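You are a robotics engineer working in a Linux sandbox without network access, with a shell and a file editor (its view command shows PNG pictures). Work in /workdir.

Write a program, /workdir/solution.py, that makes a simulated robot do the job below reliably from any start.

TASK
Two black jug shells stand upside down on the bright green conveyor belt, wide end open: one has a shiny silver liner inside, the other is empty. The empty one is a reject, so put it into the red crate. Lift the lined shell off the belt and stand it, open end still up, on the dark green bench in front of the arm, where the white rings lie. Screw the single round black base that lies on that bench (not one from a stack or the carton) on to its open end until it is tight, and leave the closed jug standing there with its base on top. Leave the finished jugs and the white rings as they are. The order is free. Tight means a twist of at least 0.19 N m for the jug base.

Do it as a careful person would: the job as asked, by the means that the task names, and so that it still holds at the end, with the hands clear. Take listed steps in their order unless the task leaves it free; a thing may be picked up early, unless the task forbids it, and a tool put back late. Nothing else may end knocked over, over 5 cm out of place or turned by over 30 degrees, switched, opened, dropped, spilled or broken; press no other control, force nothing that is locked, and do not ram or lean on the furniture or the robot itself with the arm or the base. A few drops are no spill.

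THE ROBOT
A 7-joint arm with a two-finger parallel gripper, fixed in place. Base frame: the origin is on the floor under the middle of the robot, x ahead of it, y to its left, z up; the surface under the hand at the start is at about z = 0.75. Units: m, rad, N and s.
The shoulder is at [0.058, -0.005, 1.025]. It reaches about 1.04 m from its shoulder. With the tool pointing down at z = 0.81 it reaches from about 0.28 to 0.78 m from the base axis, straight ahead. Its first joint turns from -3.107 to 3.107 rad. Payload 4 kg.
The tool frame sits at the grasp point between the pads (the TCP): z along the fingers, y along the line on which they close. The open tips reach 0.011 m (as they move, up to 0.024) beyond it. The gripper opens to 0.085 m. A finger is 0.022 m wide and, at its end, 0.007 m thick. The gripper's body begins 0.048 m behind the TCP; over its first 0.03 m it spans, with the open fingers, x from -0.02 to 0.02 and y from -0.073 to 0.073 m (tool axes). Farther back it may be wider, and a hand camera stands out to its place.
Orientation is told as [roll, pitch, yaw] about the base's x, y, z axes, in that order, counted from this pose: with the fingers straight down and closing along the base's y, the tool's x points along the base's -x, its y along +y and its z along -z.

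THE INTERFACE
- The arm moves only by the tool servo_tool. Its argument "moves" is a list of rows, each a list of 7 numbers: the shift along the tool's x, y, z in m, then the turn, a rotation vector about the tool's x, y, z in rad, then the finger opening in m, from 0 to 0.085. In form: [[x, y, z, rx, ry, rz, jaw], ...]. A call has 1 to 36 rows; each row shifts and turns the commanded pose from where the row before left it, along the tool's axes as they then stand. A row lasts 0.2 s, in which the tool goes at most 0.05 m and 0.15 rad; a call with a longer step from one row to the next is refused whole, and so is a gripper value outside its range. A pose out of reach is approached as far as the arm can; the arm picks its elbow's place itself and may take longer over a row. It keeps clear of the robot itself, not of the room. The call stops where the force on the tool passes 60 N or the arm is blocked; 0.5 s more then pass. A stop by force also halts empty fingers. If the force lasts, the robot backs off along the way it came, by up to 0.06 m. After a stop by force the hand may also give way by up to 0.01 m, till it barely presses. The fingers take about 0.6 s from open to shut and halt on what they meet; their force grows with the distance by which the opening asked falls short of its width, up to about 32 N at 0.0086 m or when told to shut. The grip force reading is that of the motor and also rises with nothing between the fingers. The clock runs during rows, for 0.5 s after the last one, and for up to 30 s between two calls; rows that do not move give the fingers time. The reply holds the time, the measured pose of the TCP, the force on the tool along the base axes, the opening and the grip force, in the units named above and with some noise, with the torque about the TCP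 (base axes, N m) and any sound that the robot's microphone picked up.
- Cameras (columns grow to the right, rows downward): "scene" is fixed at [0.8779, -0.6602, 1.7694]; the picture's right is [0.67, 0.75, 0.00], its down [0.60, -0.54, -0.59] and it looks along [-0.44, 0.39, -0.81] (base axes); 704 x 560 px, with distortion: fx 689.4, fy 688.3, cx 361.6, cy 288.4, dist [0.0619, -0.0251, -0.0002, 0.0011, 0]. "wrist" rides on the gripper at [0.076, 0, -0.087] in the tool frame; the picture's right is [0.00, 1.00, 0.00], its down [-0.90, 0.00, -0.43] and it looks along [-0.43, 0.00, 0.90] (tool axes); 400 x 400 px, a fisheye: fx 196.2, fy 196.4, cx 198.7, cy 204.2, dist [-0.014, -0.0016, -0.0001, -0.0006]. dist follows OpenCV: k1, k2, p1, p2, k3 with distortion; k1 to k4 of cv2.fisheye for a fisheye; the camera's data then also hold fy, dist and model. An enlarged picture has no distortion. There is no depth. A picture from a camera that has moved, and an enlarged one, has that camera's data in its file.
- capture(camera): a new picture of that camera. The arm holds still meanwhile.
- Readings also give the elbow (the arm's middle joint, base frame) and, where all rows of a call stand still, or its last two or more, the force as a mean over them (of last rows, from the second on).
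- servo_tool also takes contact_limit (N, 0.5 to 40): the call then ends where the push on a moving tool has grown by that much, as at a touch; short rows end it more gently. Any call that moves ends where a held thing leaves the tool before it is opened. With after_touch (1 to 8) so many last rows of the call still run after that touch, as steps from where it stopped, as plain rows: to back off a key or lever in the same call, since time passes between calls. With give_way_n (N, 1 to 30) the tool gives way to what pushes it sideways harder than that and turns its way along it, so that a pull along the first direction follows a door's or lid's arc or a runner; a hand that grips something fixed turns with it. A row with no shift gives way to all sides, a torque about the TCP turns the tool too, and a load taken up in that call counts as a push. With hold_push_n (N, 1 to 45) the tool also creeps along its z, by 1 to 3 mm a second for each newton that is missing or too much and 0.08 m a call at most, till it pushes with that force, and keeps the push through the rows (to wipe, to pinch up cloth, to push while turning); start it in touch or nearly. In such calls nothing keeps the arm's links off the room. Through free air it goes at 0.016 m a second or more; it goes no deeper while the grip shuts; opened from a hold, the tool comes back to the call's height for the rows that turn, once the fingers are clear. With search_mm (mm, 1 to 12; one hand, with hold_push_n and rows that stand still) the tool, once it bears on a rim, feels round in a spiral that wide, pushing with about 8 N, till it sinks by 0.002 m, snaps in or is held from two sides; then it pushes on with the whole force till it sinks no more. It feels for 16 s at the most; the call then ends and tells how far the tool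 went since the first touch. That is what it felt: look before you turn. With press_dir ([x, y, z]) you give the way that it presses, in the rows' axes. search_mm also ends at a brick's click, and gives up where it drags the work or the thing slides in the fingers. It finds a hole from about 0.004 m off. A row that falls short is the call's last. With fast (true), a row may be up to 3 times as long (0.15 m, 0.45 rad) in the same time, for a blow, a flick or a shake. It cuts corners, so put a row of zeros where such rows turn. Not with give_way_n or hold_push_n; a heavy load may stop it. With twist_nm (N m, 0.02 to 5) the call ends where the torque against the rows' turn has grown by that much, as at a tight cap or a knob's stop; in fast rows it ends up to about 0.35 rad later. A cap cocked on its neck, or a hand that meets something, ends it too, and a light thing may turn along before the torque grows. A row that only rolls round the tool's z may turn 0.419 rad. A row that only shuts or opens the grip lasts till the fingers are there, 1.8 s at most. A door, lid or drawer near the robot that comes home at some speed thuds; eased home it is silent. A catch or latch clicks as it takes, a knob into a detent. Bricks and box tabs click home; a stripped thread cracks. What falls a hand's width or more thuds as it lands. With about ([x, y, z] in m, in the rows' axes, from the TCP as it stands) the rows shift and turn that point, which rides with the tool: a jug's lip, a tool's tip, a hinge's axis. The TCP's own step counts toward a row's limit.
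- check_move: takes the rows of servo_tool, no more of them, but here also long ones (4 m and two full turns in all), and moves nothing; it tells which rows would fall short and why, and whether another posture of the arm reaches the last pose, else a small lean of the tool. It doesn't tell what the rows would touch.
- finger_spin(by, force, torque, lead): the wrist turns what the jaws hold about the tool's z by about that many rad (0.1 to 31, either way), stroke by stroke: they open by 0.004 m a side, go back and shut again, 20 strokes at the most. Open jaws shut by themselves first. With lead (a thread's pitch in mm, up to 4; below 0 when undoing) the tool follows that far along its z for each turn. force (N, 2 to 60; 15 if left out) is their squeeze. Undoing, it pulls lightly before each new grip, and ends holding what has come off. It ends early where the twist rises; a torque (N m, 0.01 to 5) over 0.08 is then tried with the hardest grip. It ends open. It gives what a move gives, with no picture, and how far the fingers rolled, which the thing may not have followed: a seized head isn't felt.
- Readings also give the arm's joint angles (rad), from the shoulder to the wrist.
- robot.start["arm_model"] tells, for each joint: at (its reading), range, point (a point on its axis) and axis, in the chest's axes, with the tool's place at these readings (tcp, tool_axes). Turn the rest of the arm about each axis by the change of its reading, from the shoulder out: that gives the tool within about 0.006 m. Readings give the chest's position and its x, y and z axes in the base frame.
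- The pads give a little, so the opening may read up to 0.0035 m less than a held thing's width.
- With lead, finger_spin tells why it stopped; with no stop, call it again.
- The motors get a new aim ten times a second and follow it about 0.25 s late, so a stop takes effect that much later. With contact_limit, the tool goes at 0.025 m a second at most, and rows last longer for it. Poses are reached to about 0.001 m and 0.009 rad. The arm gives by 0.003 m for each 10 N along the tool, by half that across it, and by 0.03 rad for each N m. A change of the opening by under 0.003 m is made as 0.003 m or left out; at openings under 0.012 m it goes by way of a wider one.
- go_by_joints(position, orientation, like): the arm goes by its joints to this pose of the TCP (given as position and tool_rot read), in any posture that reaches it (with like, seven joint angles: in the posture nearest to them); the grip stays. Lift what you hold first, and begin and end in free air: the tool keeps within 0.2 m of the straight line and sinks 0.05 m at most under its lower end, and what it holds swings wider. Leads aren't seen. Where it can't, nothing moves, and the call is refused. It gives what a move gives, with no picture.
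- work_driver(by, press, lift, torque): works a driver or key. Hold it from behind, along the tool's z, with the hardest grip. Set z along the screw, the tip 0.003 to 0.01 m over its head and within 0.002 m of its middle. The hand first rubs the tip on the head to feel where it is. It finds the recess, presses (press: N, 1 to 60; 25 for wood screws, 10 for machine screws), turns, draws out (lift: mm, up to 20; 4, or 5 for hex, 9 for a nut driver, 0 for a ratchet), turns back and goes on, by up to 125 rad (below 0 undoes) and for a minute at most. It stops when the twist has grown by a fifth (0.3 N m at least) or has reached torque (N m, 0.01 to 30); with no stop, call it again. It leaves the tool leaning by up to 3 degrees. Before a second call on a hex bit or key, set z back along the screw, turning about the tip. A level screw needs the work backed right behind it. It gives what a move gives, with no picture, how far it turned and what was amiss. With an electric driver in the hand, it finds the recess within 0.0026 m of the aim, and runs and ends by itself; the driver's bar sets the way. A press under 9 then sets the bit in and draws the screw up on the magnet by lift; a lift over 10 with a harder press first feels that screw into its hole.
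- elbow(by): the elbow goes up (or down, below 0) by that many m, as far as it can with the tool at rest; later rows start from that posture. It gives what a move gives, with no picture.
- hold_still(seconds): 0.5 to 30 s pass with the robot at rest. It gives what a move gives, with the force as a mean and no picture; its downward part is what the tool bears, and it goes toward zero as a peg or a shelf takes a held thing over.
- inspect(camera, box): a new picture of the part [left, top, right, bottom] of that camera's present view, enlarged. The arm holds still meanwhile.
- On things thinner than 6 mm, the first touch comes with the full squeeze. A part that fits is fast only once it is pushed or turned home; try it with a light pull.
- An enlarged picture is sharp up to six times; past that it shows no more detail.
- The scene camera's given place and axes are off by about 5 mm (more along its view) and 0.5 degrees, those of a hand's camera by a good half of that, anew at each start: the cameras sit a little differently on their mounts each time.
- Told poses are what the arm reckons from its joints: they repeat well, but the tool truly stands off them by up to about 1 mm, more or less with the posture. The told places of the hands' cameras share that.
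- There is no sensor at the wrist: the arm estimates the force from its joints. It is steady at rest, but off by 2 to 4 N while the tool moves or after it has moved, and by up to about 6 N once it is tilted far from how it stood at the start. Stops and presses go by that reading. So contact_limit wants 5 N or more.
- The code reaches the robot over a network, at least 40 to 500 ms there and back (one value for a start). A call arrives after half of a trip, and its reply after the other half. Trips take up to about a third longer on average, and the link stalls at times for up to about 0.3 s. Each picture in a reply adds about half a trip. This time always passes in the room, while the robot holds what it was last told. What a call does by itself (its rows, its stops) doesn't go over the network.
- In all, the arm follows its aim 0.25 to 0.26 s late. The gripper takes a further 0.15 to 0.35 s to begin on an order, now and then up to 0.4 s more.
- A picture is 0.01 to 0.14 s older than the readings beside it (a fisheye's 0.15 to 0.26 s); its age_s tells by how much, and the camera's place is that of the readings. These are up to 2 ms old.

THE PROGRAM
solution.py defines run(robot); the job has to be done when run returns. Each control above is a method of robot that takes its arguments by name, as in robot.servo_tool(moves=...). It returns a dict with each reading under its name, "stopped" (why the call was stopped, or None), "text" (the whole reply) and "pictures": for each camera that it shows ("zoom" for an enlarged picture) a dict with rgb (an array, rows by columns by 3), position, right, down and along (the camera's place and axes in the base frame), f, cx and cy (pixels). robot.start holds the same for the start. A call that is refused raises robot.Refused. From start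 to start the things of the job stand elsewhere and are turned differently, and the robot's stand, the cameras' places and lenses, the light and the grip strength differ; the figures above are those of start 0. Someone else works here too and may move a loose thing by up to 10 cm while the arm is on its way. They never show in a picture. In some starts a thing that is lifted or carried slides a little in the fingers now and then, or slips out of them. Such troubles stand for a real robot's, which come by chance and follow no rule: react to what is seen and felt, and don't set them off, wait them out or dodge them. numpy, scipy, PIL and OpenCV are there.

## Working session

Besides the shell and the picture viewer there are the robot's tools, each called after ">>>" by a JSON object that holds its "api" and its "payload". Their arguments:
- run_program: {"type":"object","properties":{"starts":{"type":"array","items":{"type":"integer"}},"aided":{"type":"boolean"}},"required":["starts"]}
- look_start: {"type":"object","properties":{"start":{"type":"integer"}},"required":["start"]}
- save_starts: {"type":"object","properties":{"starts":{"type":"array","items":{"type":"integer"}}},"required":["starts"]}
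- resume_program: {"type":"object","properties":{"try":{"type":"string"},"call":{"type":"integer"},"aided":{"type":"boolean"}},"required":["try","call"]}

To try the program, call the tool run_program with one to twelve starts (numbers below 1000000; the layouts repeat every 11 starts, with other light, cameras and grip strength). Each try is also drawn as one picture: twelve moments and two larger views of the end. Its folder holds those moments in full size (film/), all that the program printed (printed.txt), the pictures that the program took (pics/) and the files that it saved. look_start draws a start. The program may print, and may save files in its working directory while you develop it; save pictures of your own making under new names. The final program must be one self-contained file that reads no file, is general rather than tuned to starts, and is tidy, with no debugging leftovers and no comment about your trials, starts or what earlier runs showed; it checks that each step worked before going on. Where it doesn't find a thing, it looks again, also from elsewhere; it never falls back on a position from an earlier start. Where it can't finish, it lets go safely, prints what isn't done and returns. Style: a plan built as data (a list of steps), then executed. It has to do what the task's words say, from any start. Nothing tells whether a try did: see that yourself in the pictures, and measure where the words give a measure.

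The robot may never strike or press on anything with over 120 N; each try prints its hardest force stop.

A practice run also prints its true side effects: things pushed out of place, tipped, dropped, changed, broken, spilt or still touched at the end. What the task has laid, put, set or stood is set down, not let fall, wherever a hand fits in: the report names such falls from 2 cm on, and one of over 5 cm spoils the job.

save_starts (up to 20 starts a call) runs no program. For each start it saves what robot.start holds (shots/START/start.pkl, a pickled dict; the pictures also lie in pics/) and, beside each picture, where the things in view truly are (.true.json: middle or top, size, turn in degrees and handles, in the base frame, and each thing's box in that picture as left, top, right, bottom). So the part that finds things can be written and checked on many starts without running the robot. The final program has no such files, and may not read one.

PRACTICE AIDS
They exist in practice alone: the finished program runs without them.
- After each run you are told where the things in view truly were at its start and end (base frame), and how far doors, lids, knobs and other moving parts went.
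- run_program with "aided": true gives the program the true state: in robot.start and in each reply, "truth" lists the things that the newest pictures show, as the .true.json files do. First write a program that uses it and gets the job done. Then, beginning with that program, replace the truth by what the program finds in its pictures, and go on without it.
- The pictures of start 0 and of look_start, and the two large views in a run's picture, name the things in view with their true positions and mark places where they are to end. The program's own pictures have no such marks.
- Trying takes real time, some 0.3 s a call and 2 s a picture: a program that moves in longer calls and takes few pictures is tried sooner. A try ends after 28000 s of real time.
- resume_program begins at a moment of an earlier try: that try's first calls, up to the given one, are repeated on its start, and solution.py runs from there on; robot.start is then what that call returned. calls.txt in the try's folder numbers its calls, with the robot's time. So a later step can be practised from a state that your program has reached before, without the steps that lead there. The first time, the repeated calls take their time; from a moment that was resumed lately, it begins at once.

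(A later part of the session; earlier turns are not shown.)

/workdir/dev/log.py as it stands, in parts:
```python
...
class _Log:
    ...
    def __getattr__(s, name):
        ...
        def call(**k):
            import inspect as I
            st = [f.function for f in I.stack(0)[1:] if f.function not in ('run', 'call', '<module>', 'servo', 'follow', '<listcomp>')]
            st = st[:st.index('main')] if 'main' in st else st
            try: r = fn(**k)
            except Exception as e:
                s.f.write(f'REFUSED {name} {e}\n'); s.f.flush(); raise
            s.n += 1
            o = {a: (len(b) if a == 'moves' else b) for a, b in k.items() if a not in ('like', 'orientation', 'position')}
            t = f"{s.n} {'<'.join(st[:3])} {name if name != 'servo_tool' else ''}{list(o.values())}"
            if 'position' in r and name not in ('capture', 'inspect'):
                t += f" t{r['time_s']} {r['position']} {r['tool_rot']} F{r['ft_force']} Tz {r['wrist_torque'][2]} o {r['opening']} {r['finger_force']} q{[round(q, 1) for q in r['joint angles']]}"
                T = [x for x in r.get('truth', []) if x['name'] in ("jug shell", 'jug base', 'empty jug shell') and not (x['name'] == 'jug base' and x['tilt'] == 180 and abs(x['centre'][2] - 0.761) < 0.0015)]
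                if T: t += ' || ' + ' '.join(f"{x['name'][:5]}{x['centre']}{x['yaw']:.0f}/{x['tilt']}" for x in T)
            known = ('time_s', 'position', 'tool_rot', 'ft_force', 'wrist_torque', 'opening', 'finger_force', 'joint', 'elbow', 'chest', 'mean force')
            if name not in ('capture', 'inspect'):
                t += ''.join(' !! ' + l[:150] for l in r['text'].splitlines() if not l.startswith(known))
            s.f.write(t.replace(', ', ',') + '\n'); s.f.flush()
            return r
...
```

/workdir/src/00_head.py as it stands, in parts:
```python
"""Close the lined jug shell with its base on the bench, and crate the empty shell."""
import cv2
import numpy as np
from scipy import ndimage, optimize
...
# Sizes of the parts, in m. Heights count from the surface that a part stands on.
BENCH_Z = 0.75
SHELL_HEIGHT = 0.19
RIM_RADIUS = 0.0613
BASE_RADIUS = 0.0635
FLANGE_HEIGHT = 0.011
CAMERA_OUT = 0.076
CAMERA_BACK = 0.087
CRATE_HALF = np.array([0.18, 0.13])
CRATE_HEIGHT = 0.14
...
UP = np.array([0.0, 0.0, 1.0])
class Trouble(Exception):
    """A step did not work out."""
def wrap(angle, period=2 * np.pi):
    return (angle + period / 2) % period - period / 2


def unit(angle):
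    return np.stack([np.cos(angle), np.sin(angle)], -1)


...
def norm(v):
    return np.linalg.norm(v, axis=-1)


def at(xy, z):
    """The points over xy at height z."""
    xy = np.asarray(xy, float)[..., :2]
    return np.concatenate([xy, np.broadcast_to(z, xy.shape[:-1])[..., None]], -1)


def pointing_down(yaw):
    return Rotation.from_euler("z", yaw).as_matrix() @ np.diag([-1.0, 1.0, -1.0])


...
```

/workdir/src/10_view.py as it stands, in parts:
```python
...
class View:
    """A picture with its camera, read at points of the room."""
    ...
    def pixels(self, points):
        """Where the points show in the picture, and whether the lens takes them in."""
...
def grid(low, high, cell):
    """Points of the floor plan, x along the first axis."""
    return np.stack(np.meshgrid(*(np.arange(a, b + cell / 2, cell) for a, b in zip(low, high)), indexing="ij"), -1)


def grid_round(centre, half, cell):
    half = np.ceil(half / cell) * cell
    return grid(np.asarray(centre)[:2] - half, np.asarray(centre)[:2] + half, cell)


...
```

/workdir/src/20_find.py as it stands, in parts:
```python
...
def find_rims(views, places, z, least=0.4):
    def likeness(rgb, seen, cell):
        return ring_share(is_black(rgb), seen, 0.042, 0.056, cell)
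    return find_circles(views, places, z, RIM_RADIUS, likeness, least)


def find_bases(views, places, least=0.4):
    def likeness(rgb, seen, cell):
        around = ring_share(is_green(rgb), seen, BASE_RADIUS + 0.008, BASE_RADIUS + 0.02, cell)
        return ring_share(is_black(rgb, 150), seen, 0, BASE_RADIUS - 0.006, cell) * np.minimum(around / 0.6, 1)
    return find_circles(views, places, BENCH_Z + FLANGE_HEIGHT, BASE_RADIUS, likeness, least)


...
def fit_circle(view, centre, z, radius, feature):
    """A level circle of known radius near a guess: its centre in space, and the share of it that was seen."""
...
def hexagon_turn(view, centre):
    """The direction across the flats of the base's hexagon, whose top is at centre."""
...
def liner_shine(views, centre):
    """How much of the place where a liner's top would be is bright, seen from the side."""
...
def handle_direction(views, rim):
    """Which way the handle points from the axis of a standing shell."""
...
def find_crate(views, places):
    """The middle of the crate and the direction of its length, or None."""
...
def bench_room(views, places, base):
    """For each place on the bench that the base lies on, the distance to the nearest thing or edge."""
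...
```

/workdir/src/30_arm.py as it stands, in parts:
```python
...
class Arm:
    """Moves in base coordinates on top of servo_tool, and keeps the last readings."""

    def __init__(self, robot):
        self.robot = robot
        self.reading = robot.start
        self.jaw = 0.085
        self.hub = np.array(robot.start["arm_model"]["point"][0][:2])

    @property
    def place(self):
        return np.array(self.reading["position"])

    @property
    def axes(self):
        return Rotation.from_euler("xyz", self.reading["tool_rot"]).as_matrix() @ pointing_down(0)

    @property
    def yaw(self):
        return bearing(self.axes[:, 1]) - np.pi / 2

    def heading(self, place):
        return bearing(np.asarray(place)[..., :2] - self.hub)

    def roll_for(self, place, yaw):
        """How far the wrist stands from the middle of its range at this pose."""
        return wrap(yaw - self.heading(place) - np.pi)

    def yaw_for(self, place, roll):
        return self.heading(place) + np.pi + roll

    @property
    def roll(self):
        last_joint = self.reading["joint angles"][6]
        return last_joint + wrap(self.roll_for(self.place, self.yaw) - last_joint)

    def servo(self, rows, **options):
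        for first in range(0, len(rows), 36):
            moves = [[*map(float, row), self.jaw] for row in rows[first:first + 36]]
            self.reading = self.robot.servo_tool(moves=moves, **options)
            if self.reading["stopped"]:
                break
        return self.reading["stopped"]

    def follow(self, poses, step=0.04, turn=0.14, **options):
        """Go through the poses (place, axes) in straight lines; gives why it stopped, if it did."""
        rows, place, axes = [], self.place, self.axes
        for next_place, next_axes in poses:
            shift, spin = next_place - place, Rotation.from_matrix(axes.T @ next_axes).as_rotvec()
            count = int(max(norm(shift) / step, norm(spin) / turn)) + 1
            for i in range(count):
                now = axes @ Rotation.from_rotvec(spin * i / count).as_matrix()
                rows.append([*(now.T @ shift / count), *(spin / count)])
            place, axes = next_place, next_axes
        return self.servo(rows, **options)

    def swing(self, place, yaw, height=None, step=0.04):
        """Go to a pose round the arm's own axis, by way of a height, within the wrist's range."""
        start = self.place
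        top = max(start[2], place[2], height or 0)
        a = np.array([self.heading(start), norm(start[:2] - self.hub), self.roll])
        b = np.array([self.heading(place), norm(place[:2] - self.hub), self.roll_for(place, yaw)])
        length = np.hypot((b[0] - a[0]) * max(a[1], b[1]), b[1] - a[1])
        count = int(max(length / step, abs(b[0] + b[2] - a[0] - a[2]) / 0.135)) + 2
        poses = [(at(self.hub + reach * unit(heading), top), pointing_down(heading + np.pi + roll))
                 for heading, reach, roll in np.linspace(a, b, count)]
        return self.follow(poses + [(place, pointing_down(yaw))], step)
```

View /workdir/dev/t.png

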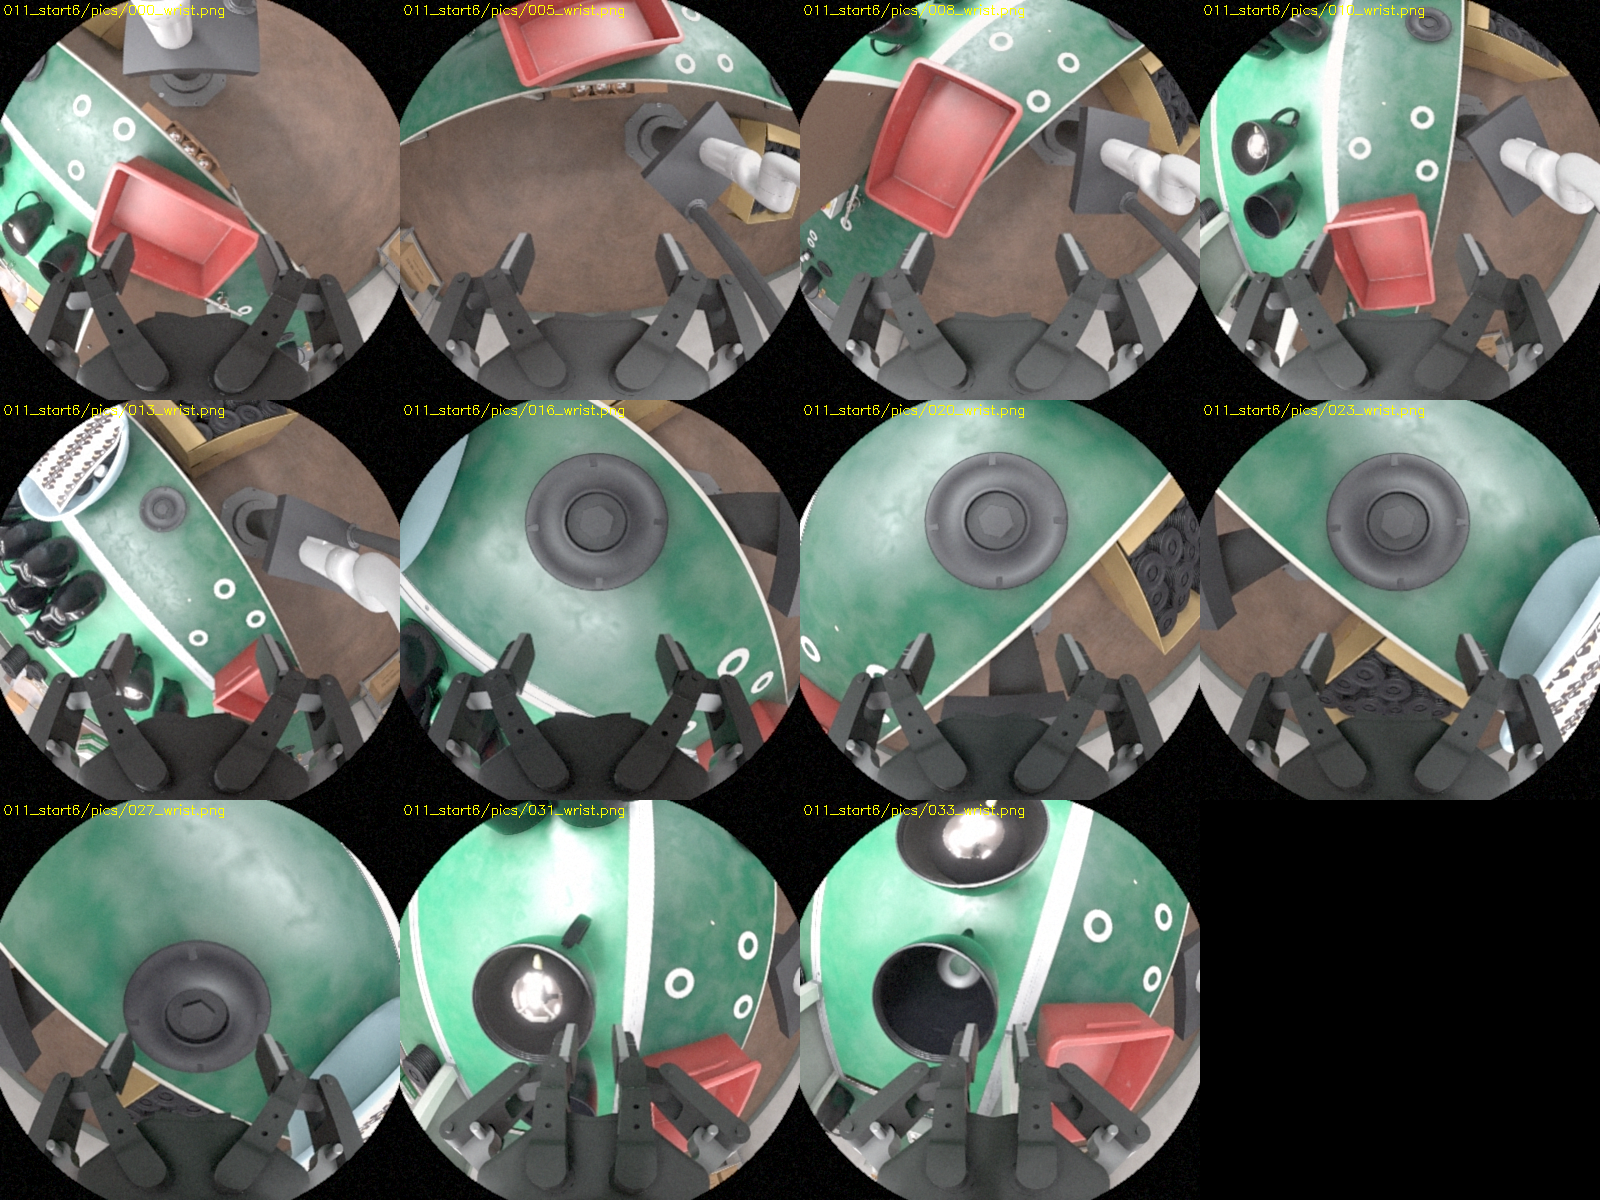

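```bash
cd /workdir && python - <<'E'
import re
s=open('src/30_arm.py').read()
i=s.index("    def servo(self")
s=s[:i]+'''    @property
    def opening(self):
        return self.reading["opening"]

    def servo(self, rows, **options):
        """Run rows of shifts and turns; gives why they were stopped, if they were."""
        for first in range(0, len(rows), 36):
            moves = [[*map(float, row), self.jaw] for row in rows[first:first + 36]]
            self.reading = self.robot.servo_tool(moves=moves, **options)
            if self.reading["stopped"]:
                break
        return self.reading["stopped"]

    def follow(self, poses, step=0.04, turn=0.14, **options):
        """Go through the poses (place, axes) in straight lines; gives why it stopped, if it did."""
        rows, place, axes = [], self.place, self.axes
        for next_place, next_axes in poses:
            shift, spin = next_place - place, Rotation.from_matrix(axes.T @ next_axes).as_rotvec()
            count = int(max(norm(shift) / step, norm(spin) / turn)) + 1
            for i in range(count):
                now = axes @ Rotation.from_rotvec(spin * i / count).as_matrix()
                rows.append([*(now.T @ shift / count), *(spin / count)])
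            place, axes = next_place, next_axes
        return self.servo(rows, **options)

    def travel(self, poses, step=0.04):
        """Follow poses through free air."""
        stopped = self.follow(poses, step)
        if stopped:
            raise Trouble(stopped)

    def move(self, place, yaw=None, step=0.04, within=0.003):
        """Go straight to a pose with the fingers down, and correct until it is reached."""
        axes = pointing_down(self.yaw if yaw is None else yaw)
        for _ in range(5):
            self.travel([(place, axes)], step)
            if norm(self.place - place) < within and np.abs(self.axes - axes).max() < 10 * within:
                return
        if norm(self.place - place) > 0.004:
            raise Trouble("the arm does not reach the place")

    def rise(self, z, step=0.04):
        if self.place[2] < z - 0.003:
            self.move(at(self.place, z), step=step)

    def swing(self, place, yaw, height=0.0, step=0.04):
        """Go to a pose round the arm's own axis, by way of a height, within the wrist's range."""
        start = self.place
        top = max(start[2], place[2], height)
        a = np.array([self.heading(start), self.reach(start), self.roll])
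        b = np.array([self.heading(place), self.reach(place), self.roll_for(place, yaw)])
        length = np.hypot((b[0] - a[0]) * max(a[1], b[1]), b[1] - a[1])
        count = int(max(length / step, abs(b[0] + b[2] - a[0] - a[2]) / 0.135)) + 2
        poses = [(at(self.hub + reach * unit(heading), min(top, highest_at(reach))),
                  pointing_down(heading + np.pi + roll)) for heading, reach, roll in np.linspace(a, b, count)]
        self.travel(poses + [(place, pointing_down(yaw))], step)

    def feel_down(self, place, yaw=None, step=0.002, limit=7.0):
        """Go slowly to a place below; gives whether something was touched on the way."""
        axes = pointing_down(self.yaw if yaw is None else yaw)
        return bool(self.follow([(place, axes)], step, contact_limit=limit))

    def spin(self, angle, step=0.4, **options):
        """Turn about the tool's own axis, clockwise from above for a positive angle."""
        count = int(abs(angle) / step) + 1
        return self.servo([[0, 0, 0, 0, 0, angle / count]] * count, **options)

    def set_jaw(self, opening):
        self.jaw = opening
        self.servo([np.zeros(6)] * 2)
'''
s=s.replace('''    def roll_for(self''','''    def reach(self, place):
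        return norm(np.asarray(place)[..., :2] - self.hub)

    def roll_for(self''')
open('src/30_arm.py','w').write(s)
s=open('src/00_head.py').read()
s+='''

def highest_at(reach):
    """How high the tool can point down at this distance from the arm's own axis."""
    return np.interp(reach, [0.45, 0.55, 0.62, 0.66, 0.682, 0.697], [1.25, 1.19, 1.10, 1.03, 0.98, 0.93])
'''
s=s.replace("import cv2\n","from collections import namedtuple\n\nimport cv2\n")
s=s.replace("FLANGE_HEIGHT = 0.011\n","FLANGE_HEIGHT = 0.011\nHEXAGON_HEIGHT = 0.016\nHEXAGON_WIDTH = 0.027\n")
s=s.replace("BENCH_Z = 0.75\n","BENCH_Z = 0.75\nBELT_Z = 0.753\n")
open('src/00_head.py','w').write(s)
s=open('dev/log.py').read()
s=s.replace("'<listcomp>')]","'<listcomp>','_run_code','_run_module_as_main','travel','execute','attempt')]")
open('dev/log.py','w').write(s)
E
cat > src/40_job.py <<'E'


# ---------------------------------------------------------------- looking

ROOM_PLAN = ((-0.25, -0.85), (1.0, 0.75))
SURVEY_Z = 1.19
CLEAR_Z = 1.02
VIEW_GAP = 0.08
PINCH_JAW = 0.024
WIDE_JAW = 0.085


class Job:
    """The robot, and what it has found out so far."""

    def __init__(self, robot):
        self.robot = robot
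        self.arm = Arm(robot)
        self.camera_shift = np.zeros(3)
        self.views = []
        self.rims = {}
        self.base = None
        self.crate = None

    def wrist_view(self, picture):
        axes = self.arm.axes
        return View(picture, (axes, self.arm.opening), axes @ self.camera_shift)

    def look(self):
        return self.wrist_view(self.robot.capture(camera="wrist")["pictures"]["wrist"])

    def look_closer(self, view, centre, radius):
        """An enlarged picture of a level circle that the present view shows."""
        u, v, _ = view.pixels(at(centre[:2] + radius * unit(np.linspace(0, 2 * np.pi, 24)), centre[2]))
        box = np.clip([u.min(), v.min(), u.max(), v.max()], 0, view.rgb.shape[0] - 1).astype(int).tolist()
        return self.wrist_view(self.robot.inspect(camera="wrist", box=box)["pictures"]["zoom"])

    def look_at_scene(self):
        return View(self.robot.capture(camera="scene")["pictures"]["scene"])

    def look_down_on(self, point, roll, height=0.0):
        """A picture with the wrist camera right over a point."""
        yaw = self.arm.yaw_for(point, roll)
        place = point + at(CAMERA_OUT * unit(yaw), VIEW_GAP)
        self.arm.swing(place, yaw, height)
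        self.arm.move(place, yaw)
        return self.look()

    def look_round(self, headings, reach=0.36):
        """Pictures from high up, in these directions from the arm's own axis."""
        arm, views = self.arm, []
        if abs(headings[0] - arm.heading(arm.place)) > abs(headings[-1] - arm.heading(arm.place)):
            headings = headings[::-1]
        for heading in headings:
            arm.swing(at(arm.hub + reach * unit(heading), SURVEY_Z), heading + np.pi / 2)
            views.append(self.look())
        return views


def sight_base(view, guess):
    """The middle of the flange of the base on the bench, near a guess."""
    for place, _ in find_bases([view], grid_round(guess, 0.2, 0.002), 0.3):
        centre, share = fit_circle(view, place, BENCH_Z + FLANGE_HEIGHT, BASE_RADIUS, rising_edge)
        DBG("base", place, _, centre, share)
        if share > 0.4:
            return centre
    raise Trouble("the base is not where it was")


def sight_rim(view, guess):
    """The middle of the rim of the standing shell that is nearest to a guess."""
    found = find_rims([view], grid_round(guess, 0.2, 0.002), guess[2], 0.3)
    for place, _ in sorted(found, key=lambda rim: norm(rim[0] - guess[:2])):
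        centre, share = fit_circle(view, place, guess[2], RIM_RADIUS, light_line)
        DBG("rim", place, _, centre, share)
        if share > 0.25 and norm(place - guess[:2]) < 0.125:
            return centre
    raise Trouble("the shell is not where it was")


# ---------------------------------------------------------------- the steps

def take_posture(job, attempt):
    """Elbow up and the wrist in the middle of its range, close to the arm's own axis."""
    arm = job.arm
    heading = float(arm.heading(arm.place))
    place = at(arm.hub + (0.32 + 0.03 * attempt) * unit(heading), SURVEY_Z)
    arm.move(place)
    arm.reading = job.robot.go_by_joints(position=place.tolist(), orientation=[0.0, 0.0, wrap(heading + np.pi / 2)],
                                         like=[heading, 0.05, 0.0, 1.35, 0.0, 1.75, -np.pi / 2])
    if arm.reading["stopped"]:
        raise Trouble(arm.reading["stopped"])


def survey(job, attempt):
    job.views = job.look_round(np.arange(-1.4, 0.8, 0.7) + 0.23 * attempt, 0.36 + 0.04 * attempt)
    views = job.views + [job.look_at_scene()]
    places = grid(*ROOM_PLAN, 0.003)
    for place, score in find_rims(views, places, BELT_Z + SHELL_HEIGHT, 0.45)[:2]:
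        rim = at(place, BELT_Z + SHELL_HEIGHT)
        shine = liner_shine(views, rim)
        DBG("survey rim", rim, score, shine)
        if shine is not None:
            job.rims.setdefault("lined" if shine > 0.3 else "empty", rim)
    for place, score in find_bases(views, places, 0.5)[:1]:
        DBG("survey base", place, score)
        job.base = at(place, BENCH_Z + FLANGE_HEIGHT)
    job.crate = find_crate(views, grid(*ROOM_PLAN, 0.005))
    if len(job.rims) < 2 or job.base is None or job.crate is None:
        raise Trouble("not everything is to be seen")


def calibrate_camera(job, attempt):
    """Find how the wrist camera truly sits, from three looks at the base with the hand turned."""
    job.camera_shift = np.zeros(3)
    terms, centres = [], []
    for roll in (-np.pi / 2, 0.0, np.pi / 2):
        centres.append(sight_base(job.look_down_on(job.base, roll), job.base))
        terms.append(np.hstack([np.eye(3)[:, :2], -job.arm.axes]))
        job.base = at(centres[-1], job.base[2])
    terms, centres = np.vstack(terms), (np.array(centres) - job.base[2] * UP).ravel()
    fit = np.linalg.lstsq(terms, centres, rcond=None)[0]
    DBG("calibration", fit, terms @ fit - centres)
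    if np.abs(terms @ fit - centres).max() > 0.0015 or norm(fit[2:]) > 0.02:
        raise Trouble("the looks at the base do not agree")
    job.base, job.camera_shift = at(fit, job.base[2]), fit[2:]


def pinch_shell(job, name):
    """Take a standing shell by the wall nearest to the arm."""
    arm = job.arm
    arm.jaw = PINCH_JAW
    for _ in range(4):
        rim = job.rims[name]
        heading = arm.heading(rim)
        arm.swing(rim + at(-RIM_RADIUS * unit(heading), 0.055), heading + np.pi / 2, CLEAR_Z)
        view = job.look()
        job.rims[name] = at(sight_rim(view, rim), rim[2])
        if norm(job.rims[name] - rim) < 0.015:
            break
    rim = job.rims[name]
    handle = handle_direction(job.views + [view], rim)
    wall = rim + at(-RIM_RADIUS * unit(heading), -0.002)
    arm.move(wall + 0.035 * UP)
    if arm.feel_down(wall, step=0.005, limit=9):
        raise Trouble("the fingers met the shell's rim")
    arm.set_jaw(0.0)
    if not 0.0015 < arm.opening < 0.01:
        raise Trouble("the shell's wall is not between the fingers")
    return handle


def choose_spot(job):
    """The freest place on the bench beside the base."""
    arm = job.arm
    views = job.look_round([(arm.heading(job.base) + arm.heading(job.rims["lined"])) / 2 + 0.1])
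    places = grid_round(job.base, 0.45, 0.003)
    room = bench_room(views, places, job.base)
    room *= (norm(places - job.base[:2]) < 0.3) & (np.abs(arm.reach(places) - 0.45) < 0.1)
    DBG("room", room.max())
    if room.max() < 0.06:
        raise Trouble("there is no room on the bench")
    return places[np.unravel_index(room.argmax(), room.shape)]


def stand_shell_on_bench(job, attempt):
    arm = job.arm
    spot = choose_spot(job)
    pinch_shell(job, "lined")
    z, heading = arm.place[2], arm.heading(spot)
    arm.rise(z + 0.025, 0.01)
    wall = spot - RIM_RADIUS * unit(heading)
    arm.move(at(wall, z + 0.025), heading + np.pi / 2, step=0.02)
    job.rims["lined"] = at(spot, BENCH_Z + SHELL_HEIGHT)
    arm.feel_down(at(wall, z + BENCH_Z - BELT_Z - 0.001))
    arm.set_jaw(PINCH_JAW)
    arm.rise(CLEAR_Z, 0.02)
    measure_rim(job)


def measure_rim(job):
    """The middle of the lined shell's rim on the bench, from right above."""
    guess, centres = job.rims["lined"], []
    for roll in (-np.pi / 2, np.pi / 2):
        view = job.look_down_on(guess, roll, CLEAR_Z)
        guess = at(sight_rim(view, guess), guess[2])
        close = job.look_closer(view, guess, RIM_RADIUS + 0.012)
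        centre, share = fit_circle(close, guess, guess[2], RIM_RADIUS, light_line)
        DBG("rim close", centre, share)
        centres.append(centre)
    job.rims["lined"] = at(np.mean(centres, 0), guess[2])


def pick_base(job):
    """Take the base by its hexagon; gives the middle of its flange in the tool's frame."""
    arm = job.arm
    arm.jaw = WIDE_JAW
    for _ in range(4):
        guess = job.base
        view = job.look_down_on(guess, np.pi / 2)
        job.base = at(sight_base(view, guess), guess[2])
        if norm(job.base - guess) < 0.01:
            break
    hexagon = at(job.base, BENCH_Z + HEXAGON_HEIGHT)
    arm.move(hexagon + 0.045 * UP)
    view = job.look()
    if norm(sight_base(view, job.base)[:2] - job.base[:2]) > 0.004:
        raise Trouble("the base has moved")
    flats, clearness = hexagon_turn(job.look_closer(view, hexagon, 0.03), hexagon)
    DBG("hexagon", flats, clearness)
    yaw = arm.yaw + wrap(flats - np.pi / 2 - arm.yaw, np.pi / 3)
    arm.jaw = HEXAGON_WIDTH + 0.004
    arm.move(hexagon + 0.03 * UP, yaw, within=0.0004)
    arm.feel_down(hexagon + 0.0195 * UP, yaw)
    arm.set_jaw(0.0)
    if abs(arm.opening - HEXAGON_WIDTH) > 0.003:
        raise Trouble("the base's hexagon is not between the fingers")
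    held = arm.axes.T @ (job.base - arm.place)
    arm.rise(arm.place[2] + 0.02, 0.01)
    view = job.look()
    guess = arm.place + arm.axes @ held
    centre, share = fit_circle(view, guess, guess[2], BASE_RADIUS, rising_edge)
    DBG("held", held, arm.axes.T @ (centre - arm.place), share)
    return held * [1, 0, 1]


def seat_base(job, attempt):
    arm = job.arm
    held = pick_base(job)
    rim = job.rims["lined"]
    yaw = arm.yaw_for(rim, np.pi / 2)
    seat = rim + 0.004 * UP - pointing_down(yaw) @ held
    arm.swing(seat + 0.03 * UP, yaw, step=0.025)
    arm.move(seat + 0.012 * UP, yaw, within=0.0003)
    arm.feel_down(seat - 0.004 * UP, yaw, step=0.001)
    DBG("seated", arm.place - seat)
    arm.set_jaw(HEXAGON_WIDTH + 0.005)
    arm.rise(seat[2] + 0.02)


def press_on_base(job):
    """Set the spread fingertips on the base, with the wrist wound back."""
    arm, rim = job.arm, job.rims["lined"]
    arm.rise(rim[2] + 0.035)
    arm.jaw = WIDE_JAW
    arm.spin(arm.roll - 2.6)
    arm.move(rim + 0.026 * UP, within=0.0006)
    if not arm.feel_down(rim + 0.01 * UP):
        raise Trouble("the base is not on the shell")


def screw_base(job, attempt):
    arm = job.arm
    press_on_base(job)
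    arm.spin(5.2, 0.2, hold_push_n=12)
    press_on_base(job)
    arm.spin(1.6, 0.2, hold_push_n=12)
    arm.servo([np.zeros(6)] * 5, hold_push_n=33)
    twists = []
    for _ in range(14):
        arm.spin(0.12, 0.05, hold_push_n=33)
        twists.append(arm.reading["wrist_torque"][2])
    DBG("twists", twists, np.mean(twists[-10:]))
    arm.rise(CLEAR_Z)
    job.look_down_on(job.rims["lined"], -np.pi / 2)


def crate_shell(job, attempt):
    arm = job.arm
    handle = pinch_shell(job, "empty")
    z = arm.place[2]
    top = z + CRATE_HEIGHT + 0.025
    arm.rise(z + 0.025, 0.01)
    for heading in (arm.heading(arm.place), arm.heading(job.crate[0])):
        arm.swing(at(arm.hub + 0.35 * unit(heading), top), heading + np.pi / 2, step=0.025)
        job.look()
    wall = job.crate[0] - RIM_RADIUS * unit(heading)
    arm.move(at(wall, top), step=0.025)
    arm.feel_down(at(wall, z - 0.005), step=0.005)
    DBG("crate floor", arm.place[2] - z)
    arm.set_jaw(PINCH_JAW)
    arm.rise(CLEAR_Z, 0.02)
    job.look()


def stand_clear(job, attempt):
    job.look_round([job.arm.heading(job.rims["lined"]) + 0.4])


# ---------------------------------------------------------------- the plan

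Step = namedtuple("Step", "aim action tries needs")

PLAN = [
    Step("take the working posture", take_posture, 3, []),
    Step("find the shells, the base and the crate", survey, 3, [take_posture]),
    Step("calibrate the wrist camera on the base", calibrate_camera, 4, [survey]),
    Step("stand the lined shell on the bench", stand_shell_on_bench, 1, [calibrate_camera]),
    Step("set the base on the lined shell", seat_base, 1, [stand_shell_on_bench]),
    Step("screw the base tight", screw_base, 1, [seat_base]),
    Step("put the empty shell into the crate", crate_shell, 1, [survey]),
    Step("take the hand clear", stand_clear, 2, [survey]),
]


def let_go(job):
    job.look()
    job.look_at_scene()
    job.arm.set_jaw(max(job.arm.jaw, job.arm.opening + 0.005))
    job.arm.rise(CLEAR_Z)


def execute(job, step):
    for attempt in range(step.tries):
        try:
            step.action(job, attempt)
            return True
        except (Trouble, job.robot.Refused) as trouble:
            print(f"Trying to {step.aim}: {trouble}")
            let_go(job)
    return False


def run(robot):
    job, done = Job(robot), []
    for step in PLAN:
        if all(need in done for need in step.needs) and execute(job, step):
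            done.append(step.action)
        else:
            print(f"Not done: {step.aim}")
E
sed -i 's/job.arm.set_jaw(max(job.arm.jaw, job.arm.opening + 0.005))/job.arm.set_jaw(min(0.085,max(job.arm.jaw, job.arm.opening + 0.005)))/' src/40_job.py
cat > dev/mk.sh <<'E'
#!/bin/bash
cd /workdir && cat src/*.py "$@" dev/log.py > solution.py && python -m py_compile solution.py && rm -rf __pycache__
E
chmod +x dev/mk.sh; dev/mk.sh
```

```text
(no output)
```

>>> {"api": "run_program", "payload": {"starts": [2,6], "aided": true}}

```text
start 2: the program ran to its end; ended at 147 s after 75 calls; force stops 0; side effects: none; picture: runs/012_start2/film.png
truly, at the start (base frame, m): empty jug shell middle [0.725, 0.136, 0.848], turned -90.0 degrees; reject crate middle [0.346, 0.302, 0.82], turned 89.0 degrees; jug shell middle [0.72, -0.065, 0.848], turned 60.0 degrees; near bench top [0.408, -0.2, 0.75], turned -90.0 degrees; jug base middle [0.348, -0.4, 0.758], turned -90.0 degrees; pressure screw middle [0.348, -0.4, 0.758], turned to 0.0 degrees (shut 0.0, open 900.0); silicone seal ring middle [0.34, -0.115, 0.752], turned -90.0 degrees
truly, at the end (base frame, m): empty jug shell middle [0.336, 0.322, 0.849], turned -54.0 degrees; reject crate middle [0.346, 0.302, 0.82], turned 89.0 degrees; jug shell middle [0.369, -0.251, 0.845], turned 27.0 degrees; jug shell's liner middle [0.383, -0.244, 0.852], turned -133.0 degrees; silicone seal ring middle [0.34, -0.115, 0.752], turned -90.0 degrees
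truly, parts that move: pressure screw turns from 0 (shut) to 900 (open) degrees: 0 at the start, 0 to 0 on the way, 0 at the end
Trying to set the base on the lined shell: the base's hexagon is not between the fingers
Not done: set the base on the lined shell
Not done: screw the base tight

start 6: the program ran to its end; ended at 137 s after 70 calls; force stops 0; side effects: none; picture: runs/012_start6/film.png
truly, at the start (base frame, m): empty jug shell middle [0.68, -0.346, 0.848], turned -135.0 degrees; reject crate middle [0.565, -0.008, 0.82], turned 60.0 degrees; jug shell middle [0.534, -0.484, 0.848], turned 15.0 degrees; near bench top [0.218, -0.359, 0.75], turned -135.0 degrees; silicone seal ring middle [0.313, -0.126, 0.752], turned -115.0 degrees
truly, at the end (base frame, m): empty jug shell middle [0.695, -0.367, 0.848], turned -131.0 degrees; reject crate middle [0.565, -0.008, 0.82], turned 60.0 degrees; jug shell middle [0.161, -0.377, 0.845], turned -17.0 degrees; near bench top [0.218, -0.359, 0.75], turned -135.0 degrees; silicone seal ring middle [0.414, -0.297, 0.752], turned -95.0 degrees
truly, parts that move: pressure screw turns from 0 (shut) to 900 (open) degrees: 0 at the start, 0 to 0 on the way, 0 at the end
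Trying to set the base on the lined shell: the base's hexagon is not between the fingers
Not done: set the base on the lined shell
Not done: screw the base tight
Trying to put the empty shell into the crate: stopped in row 1: the held thing left the tool; the commanded pose is now the measured one
Not done: put the empty shell into the crate
```

```bash
cd /workdir && cat > dev/lg.py <<'E'
import sys,re
f=open(f'/workdir/runs/{sys.argv[1]}/log.txt').read().splitlines()
a,b=int(sys.argv[2]),int(sys.argv[3]); opt=sys.argv[4] if len(sys.argv)>4 else ''
n=0
for l in f:
    m=re.match(r'(\d+) ',l)
    if m: n=int(m.group(1))
    if a<=n<=b:
        if 'q' not in opt: l=re.sub(r' q\[[^\]]*\]','',l)
        if 't' not in opt: l=re.sub(r' \|\| [^!]*',' ',l)
        if 'e' not in opt: l=re.sub(r'empty\[[^ ]*','',l)
        if 'r' not in opt: l=re.sub(r'\] \[[^,]*,[^,]*,([^\]]*)\] F',r'] y\1 F',l)
        if 'd' in opt and m and '!!' not in l: continue
        l=re.sub(r'^(\d+ [a-z_]+)(<[a-z_]+)?(<[a-z_]+)?',r'\1',l)
        print(l[:330])
E
python dev/lg.py 012_start2 10 75
```

```text
10 look capture['wrist']
11 look_at_scene capture['scene']
## survey rim [0.719, 0.119, 0.943] 0.79 0.0588
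## survey rim [0.719, -0.052, 0.943] 0.658 0.9792
## survey base [0.344, -0.4] 0.7275
## crate (np.float32(0.68601906), (array([0.345, 0.31 ]), np.float64(1.5707963267948966)))
12 swing [29] t25.6 [0.4074,-0.3565,0.8412] y0.623 F[-1.3,2.3,0.9] Tz 0.05 o 0.0852 0.0 
13 move [1] t26.6 [0.4058,-0.356,0.8415] y0.614 F[0.1,2.7,-2.2] Tz 0.09 o 0.0852 0.1 
14 look capture['wrist']
## base [0.35, -0.4] 0.7731 [0.3489, -0.3993, 0.7646] 1.0
15 swing [14] t30.9 [0.3046,-0.338,0.8401] y2.197 F[-2.5,0.1,-3.2] Tz 0.06 o 0.0852 0.0 
16 move [1] t32.0 [0.3047,-0.338,0.8417] y2.197 F[-2.1,0.6,-3.2] Tz -0.02 o 0.0852 0.0 
17 look capture['wrist']
## base [0.3469, -0.3973] 0.7668 [0.3457, -0.398, 0.7647] 1.0
18 swing [14] t36.1 [0.2834,-0.4417,0.8411] y-2.515 F[0.4,-1.1,-1.0] Tz -0.02 o 0.0852 0.1 
19 move [1] t37.4 [0.2843,-0.4425,0.8405] y-2.522 F[-0.2,-0.4,-1.3] Tz 0.04 o 0.0852 0.2 
20 look capture['wrist']
## base [0.3457, -0.402] 0.7762 [0.3447, -0.4011, 0.7645] 1.0
## calibration [0.3468, -0.4002, 0.0023, 0.0005, 0.0036] [-0.0, 0.0001, 0.0, 0.0001, -0.0001, -0.0001, -0.0001, -0.0, 0.0001]
21 swing [30] t44.7 [0.3889,-0.1437,1.1889] y1.157 F[-1.7,2.3,-1.7] Tz -0.01 o 0.0852 0.0 
22 look capture['wrist']
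## room 0.1019
23 swing [15] t49.4 [0.659,-0.0474,0.9985] y1.494 F[-2.6,0.7,-0.8] Tz -0.03 o 0.024 0.0 
24 look capture['wrist']
## rim [0.723, -0.054] 0.5337 [0.7271, -0.0519, 0.9412] 0.5889
25 move [1] t51.0 [0.6657,-0.047,0.9771] y1.494 F[-1.1,0.4,0.4] Tz 0.0 o 0.024 0.0 
26 feel_down [8,9] t53.4 [0.666,-0.047,0.9403] y1.494 F[-1.1,2.3,0.2] Tz -0.02 o 0.024 0.0 
27 set_jaw [2] t55.0 [0.6661,-0.047,0.9402] y1.494 F[-0.6,1.1,-0.1] Tz 0.0 o 0.0048 18.4 
28 move [3] t56.4 [0.6653,-0.047,0.9643] y1.494 F[-2.1,0.5,-5.7] Tz -0.04 o 0.0052 17.8 
29 move [19] t61.0 [0.334,-0.2071,0.9648] y0.922 F[-0.8,2.2,-5.8] Tz 0.03 o 0.0052 18.5 
30 feel_down [15,7.0] t64.8 [0.3347,-0.207,0.9377] y0.923 F[-2.5,1.2,-1.7] Tz 0.0 o 0.0052 18.0 
31 set_jaw [2] t66.3 [0.3346,-0.2069,0.9367] y0.922 F[-2.7,0.2,0.3] Tz -0.04 o 0.024 0.0 
32 move [5] t68.1 [0.3344,-0.2072,1.0197] y0.922 F[-3.0,-0.9,-2.7] Tz 0.01 o 0.024 0.1 
33 swing [5] t70.0 [0.4289,-0.1834,1.0203] y0.922 F[-1.4,1.8,-0.1] Tz 0.0 o 0.024 0.1 
34 move [1] t71.0 [0.4289,-0.1834,1.0203] y0.922 F[-1.4,1.7,-0.2] Tz 0.0 o 0.024 0.1 
35 look capture['wrist']
## rim [0.3808, -0.2442] 0.7648 [0.3822, -0.2435, 0.939] 0.8556
36 look_closer inspect['wrist',[113,38,282,202]]
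## rim close [0.3823, -0.243, 0.939] 0.85
37 swing [26] t78.1 [0.3364,-0.305,1.0203] y-2.217 F[-0.7,1.1,-0.8] Tz 0.14 o 0.024 0.0 
38 move [1] t79.1 [0.3363,-0.3039,1.0194] y-2.219 F[-0.3,2.5,-0.3] Tz 0.08 o 0.024 0.1 
39 look capture['wrist']
## rim [0.3822, -0.2435] 0.7275 [0.3824, -0.2438, 0.939] 0.8611
40 look_closer inspect['wrist',[115,39,285,203]]
## rim close [0.3828, -0.2443, 0.9387] 0.8278
41 swing [11] t83.2 [0.2846,-0.4452,0.8414] y-2.521 F[-2.1,0.2,0.8] Tz 0.02 o 0.0852 0.1 
42 move [1] t84.2 [0.2844,-0.445,0.8414] y-2.521 F[-2.1,0.4,0.5] Tz 0.03 o 0.0852 0.0 
43 look capture['wrist']
## base [0.3468, -0.4002] 0.7785 [0.3467, -0.4003, 0.7612] 1.0
44 move [3] t86.3 [0.347,-0.3992,0.8105] y-2.52 F[-2.2,0.1,-1.4] Tz -0.06 o 0.0852 0.1 
45 look capture['wrist']
## base [0.3487, -0.4003] 0.6734 [0.3474, -0.4006, 0.761] 0.6444
46 look_closer inspect['wrist',[161,188,239,255]]
## hexagon 0.019188644 0.3607
47 move [1] t88.9 [0.3465,-0.4004,0.7956] y-2.599 F[-0.8,1.8,-0.3] Tz -0.04 o 0.0308 0.0 
48 move [1] t89.9 [0.3474,-0.4002,0.7968] y-2.599 F[-0.9,0.8,-1.4] Tz -0.12 o 0.0308 0.0 
49 move [1] t90.9 [0.3463,-0.4005,0.7957] y-2.599 F[-1.9,0.6,-0.1] Tz -0.06 o 0.0308 0.0 
50 move [1] t91.9 [0.3464,-0.4006,0.7959] y-2.599 F[-1.9,0.6,-0.1] Tz -0.06 o 0.0308 0.1 
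51 move [1] t93.0 [0.3477,-0.4,0.796] y-2.599 F[-1.0,2.3,0.9] Tz -0.11 o 0.0308 0.0 
52 feel_down [6,7.0] t95.0 [0.3469,-0.4001,0.7879] y-2.597 F[-2.0,2.9,5.0] Tz -0.02 o 0.0312 1.0 
53 set_jaw [2] t101.0 [0.3466,-0.4009,0.7886] y-2.597 F[2.9,2.1,7.0] Tz 0.1 o 0.0 9.9 
# Trying to set the base on the lined shell: the base's hexagon is not between the fingers
54 look capture['wrist']
55 look_at_scene capture['scene']
56 set_jaw [2] t104.1 [0.3466,-0.4009,0.789] y-2.597 F[2.1,1.7,1.1] Tz 0.03 o 0.0044 0.3 
57 move [6] t106.9 [0.3461,-0.4001,1.016] y-2.597 F[-2.4,2.6,-1.8] Tz 0.1 o 0.0048 0.0 
58 move [1] t107.9 [0.3465,-0.4008,1.0197] y-2.597 F[-3.3,1.8,-3.1] Tz -0.12 o 0.0048 0.0 
# Not done: set the base on the lined shell
# Not done: screw the base tight
59 swing [20] t113.5 [0.6575,0.1074,0.9988] y1.752 F[-0.9,2.3,-3.0] Tz 0.03 o 0.024 0.1 
60 look capture['wrist']
## rim [0.721, 0.115] 0.5455 [0.7238, 0.1192, 0.942] 0.6
61 move [1] t115.2 [0.664,0.1082,0.9755] y1.752 F[-1.7,1.8,-1.4] Tz 0.11 o 0.024 0.0 
62 feel_down [7,9] t117.4 [0.6629,0.1082,0.9412] y1.752 F[-1.6,1.6,-0.8] Tz 0.08 o 0.024 0.0 
63 set_jaw [2] t119.0 [0.6629,0.1083,0.9414] y1.752 F[-1.5,1.9,-0.6] Tz 0.1 o 0.0028 15.8 
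64 move [3] t120.4 [0.6626,0.1082,0.9665] y1.752 F[-1.1,2.5,-4.0] Tz -0.09 o 0.0028 15.1 
65 swing [18] t124.9 [0.4046,0.0622,1.1046] y1.752 F[-0.8,0.1,-1.8] Tz -0.01 o 0.0028 15.8 
66 look capture['wrist']
67 swing [12] t129.3 [0.2976,0.2584,1.1056] y2.395 F[-2.0,0.5,-3.7] Tz -0.08 o 0.0028 15.8 
68 look capture['wrist']
69 move [1] t130.8 [0.304,0.2657,1.106] y2.396 F[-2.4,0.5,-2.6] Tz 0.03 o 0.0028 15.6 
70 feel_down [34,7.0] t138.6 [0.3037,0.2652,0.9428] y2.396 F[-1.5,-0.1,1.0] Tz 0.06 o 0.0028 15.0 !! stopped in row 34: the force on the tool changed by as much as was asked; the commanded pose now lies on the row's line,as far along as the tool got
## crate floor 0.0014
71 set_jaw [2] t140.2 [0.3037,0.2652,0.9428] y2.396 F[-1.4,0.4,0.5] Tz 0.06 o 0.024 0.0 
72 move [4] t141.8 [0.3041,0.2656,1.0207] y2.396 F[-1.9,1.7,-1.3] Tz -0.07 o 0.024 0.1 
73 look capture['wrist']
74 swing [16] t146.3 [0.408,-0.0888,1.1886] y1.318 F[-1.8,1.5,-2.1] Tz -0.13 o 0.024 0.0 
75 look capture['wrist']
```

```bash
cd /workdir && python dev/lg.py 012_start6 0 44 d;  python dev/lg.py 012_start6 45 70 te
```

```text
## survey rim [0.674, -0.358, 0.943] 0.827 0.0
## survey rim [0.554, -0.481, 0.943] 0.7516 0.9446
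## survey base [0.038, -0.46] 0.8154
## crate (np.float32(0.6706605), (array([ 0.57 , -0.005]), np.float64(1.0471975511965976)))
## base [0.036, -0.462] 0.7828 [0.0373, -0.463, 0.7572] 1.0
## base [0.0373, -0.457] 0.7734 [0.0369, -0.4567, 0.7574] 1.0
## base [0.0309, -0.4567] 0.7757 [0.0304, -0.4568, 0.7572] 1.0
## calibration [0.0338, -0.4599, 0.0035, 0.0029, -0.0037] [-0.0001, -0.0, 0.0001, 0.0, 0.0001, -0.0001, 0.0, -0.0001, 0.0]
## room 0.104
## rim [0.546, -0.483] 0.6437 [0.5493, -0.482, 0.9421] 0.6
30 feel_down [15,7.0] t74.1 [0.1594,-0.3234,0.9425] y0.304 F[0.3,-0.5,-2.6] Tz 0.08 o 0.0027 39.9 !! stopped in row 15: the force on the tool changed by as much as was asked; the commanded pose now lies on the row's line,as far along as the tool got
## rim [0.1758, -0.3819] 0.7391 [0.1768, -0.3828, 0.939] 0.9278
## rim close [0.177, -0.3826, 0.9389] 0.9333
## rim [0.1768, -0.3828] 0.7641 [0.177, -0.383, 0.9387] 0.8889
## rim close [0.1768, -0.3838, 0.9385] 0.95
## base [0.0338, -0.4599] 0.8198 [0.0338, -0.4598, 0.7608] 1.0
45 look capture['wrist']
## base [0.0338, -0.4598] 0.7555 [0.0337, -0.4597, 0.7605] 0.6889
46 look_closer inspect['wrist',[157,186,231,250]]
## hexagon 0.28920367 0.345
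47 move [2] t99.9 [0.0338,-0.4608,0.7957] y2.91 F[2.5,-1.2,0.5] Tz 0.17 o 0.0315 0.0 || empty[0.68,-0.346,0.848]-135/0 jug s[0.161,-0.377,0.845]-17/0 jug b[0.034,-0.458,0.758]-135/0
48 move [1] t101.1 [0.0337,-0.4592,0.7962] y2.901 F[1.4,-0.6,0.3] Tz 0.11 o 0.0315 0.0 || empty[0.68,-0.346,0.848]-135/0 jug s[0.161,-0.377,0.845]-17/0 jug b[0.034,-0.458,0.758]-135/0
49 move [1] t102.2 [0.0337,-0.4595,0.7964] y2.91 F[0.8,-0.6,-0.5] Tz 0.07 o 0.0315 0.1 || empty[0.68,-0.346,0.848]-135/0 jug s[0.161,-0.377,0.845]-17/0 jug b[0.034,-0.458,0.758]-135/0
50 move [1] t103.3 [0.0336,-0.4595,0.7964] y2.91 F[0.8,-0.6,-0.5] Tz 0.07 o 0.0315 0.0 || empty[0.68,-0.346,0.848]-135/0 jug s[0.161,-0.377,0.845]-17/0 jug b[0.034,-0.458,0.758]-135/0
51 move [1] t104.4 [0.0341,-0.4605,0.7951] y2.901 F[0.4,-0.5,-1.4] Tz 0.06 o 0.0315 0.0 || empty[0.68,-0.346,0.848]-135/0 jug s[0.161,-0.377,0.845]-17/0 jug b[0.034,-0.458,0.758]-135/0
52 feel_down [5,7.0] t106.5 [0.0332,-0.4604,0.7889] y2.909 F[-0.1,-0.5,0.1] Tz 0.03 o 0.0313 0.1 || empty[0.68,-0.346,0.848]-135/0 jug s[0.161,-0.377,0.845]-17/0 jug b[0.034,-0.459,0.758]-135/0 !! stopped in row 5: the force on the tool changed by as much as was asked; the commanded pose now lies on the row's line,as far along a
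53 set_jaw [2] t108.3 [0.0332,-0.4603,0.7894] y2.909 F[0.4,-0.1,2.3] Tz 0.02 o 0.0 34.2 || empty[0.68,-0.346,0.848]-135/0 jug s[0.161,-0.377,0.845]-17/0 jug b[0.034,-0.459,0.758]-135/0
# Trying to set the base on the lined shell: the base's hexagon is not between the fingers
54 look capture['wrist']
55 look_at_scene capture['scene']
56 set_jaw [2] t110.9 [0.0334,-0.4602,0.7895] y2.909 F[0.9,-0.4,3.0] Tz 0.05 o 0.0027 0.0 || empty[0.68,-0.346,0.848]-135/0 jug s[0.161,-0.377,0.845]-17/0 jug b[0.034,-0.458,0.758]-135/0
57 move [6] t113.0 [0.0331,-0.4601,1.019] y2.911 F[-0.6,-1.2,-2.1] Tz 0.08 o 0.0048 0.0 || empty[0.68,-0.346,0.848]-135/0 jug s[0.161,-0.377,0.845]-17/0 jug b[0.034,-0.458,0.758]-135/0
# Not done: set the base on the lined shell
# Not done: screw the base tight
58 swing [21] t118.8 [0.621,-0.3292,0.9975] y1.042 F[-1.0,-1.4,0.7] Tz 0.03 o 0.0239 0.0 || empty[0.68,-0.346,0.848]-135/0 jug s[0.161,-0.377,0.845]-17/0
59 look capture['wrist']
## rim [0.666, -0.362] 0.5796 [0.668, -0.3588, 0.9438] 0.5556
60 move [1] t120.8 [0.6151,-0.3285,0.976] y1.042 F[1.3,-0.7,0.3] Tz 0.16 o 0.0239 0.0 || empty[0.68,-0.346,0.848]-135/0 jug s[0.161,-0.377,0.845]-17/0
61 feel_down [8,9] t123.3 [0.615,-0.3273,0.9407] y1.042 F[-0.1,-0.6,-0.1] Tz 0.14 o 0.0239 0.1 || empty[0.68,-0.346,0.848]-135/0 jug s[0.161,-0.377,0.845]-17/0
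62 set_jaw [2] t125.2 [0.6148,-0.3274,0.9408] y1.042 F[-0.6,-0.6,0.5] Tz 0.14 o 0.0044 40.9 || empty[0.679,-0.346,0.848]-136/0 jug s[0.161,-0.377,0.845]-17/0
63 move [3] t126.9 [0.6156,-0.3277,0.9671] y1.042 F[-0.3,0.0,0.8] Tz -0.03 o 0.0067 9.0 || empty[0.665,-0.339,0.851]-132/9 jug s[0.161,-0.377,0.845]-17/0
64 swing [19] t128.1 [0.6146,-0.3276,0.9755] y1.042 F[0.8,-0.4,0.2] Tz -0.11 o 0.0 35.7 || empty[0.695,-0.367,0.848]-131/0 jug s[0.161,-0.377,0.845]-17/0 !! stopped in row 1: the held thing left the tool; the commanded pose is now the measured one
# Trying to put the empty shell into the crate: stopped in row 1: the held thing left the tool; the commanded pose is now the measured one
65 look capture['wrist']
66 look_at_scene capture['scene']
67 set_jaw [2] t131.8 [0.6146,-0.3274,0.9753] y1.042 F[0.8,-0.4,0.1] Tz -0.12 o 0.0061 0.1 || empty[0.695,-0.367,0.848]-131/0 jug s[0.161,-0.377,0.845]-17/0
68 move [2] t133.3 [0.6143,-0.3268,1.0202] y1.042 F[1.6,-0.2,-2.1] Tz 0.05 o 0.0061 0.0 || empty[0.695,-0.367,0.848]-131/0 jug s[0.161,-0.377,0.845]-17/0
# Not done: put the empty shell into the crate
69 swing [14] t136.3 [0.504,-0.3299,1.1821] y0.935 F[0.8,0.4,-0.1] Tz 0.11 o 0.0061 0.1 || empty[0.695,-0.367,0.848]-131/0 jug s[0.161,-0.377,0.845]-17/0 !! out of reach,approached as far as the arm can: row 7 (row 7: joint 6 at its end (1 is at the shoulder); short by 0.01 m and 0.017 rad)
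70 look capture['wrist']
```

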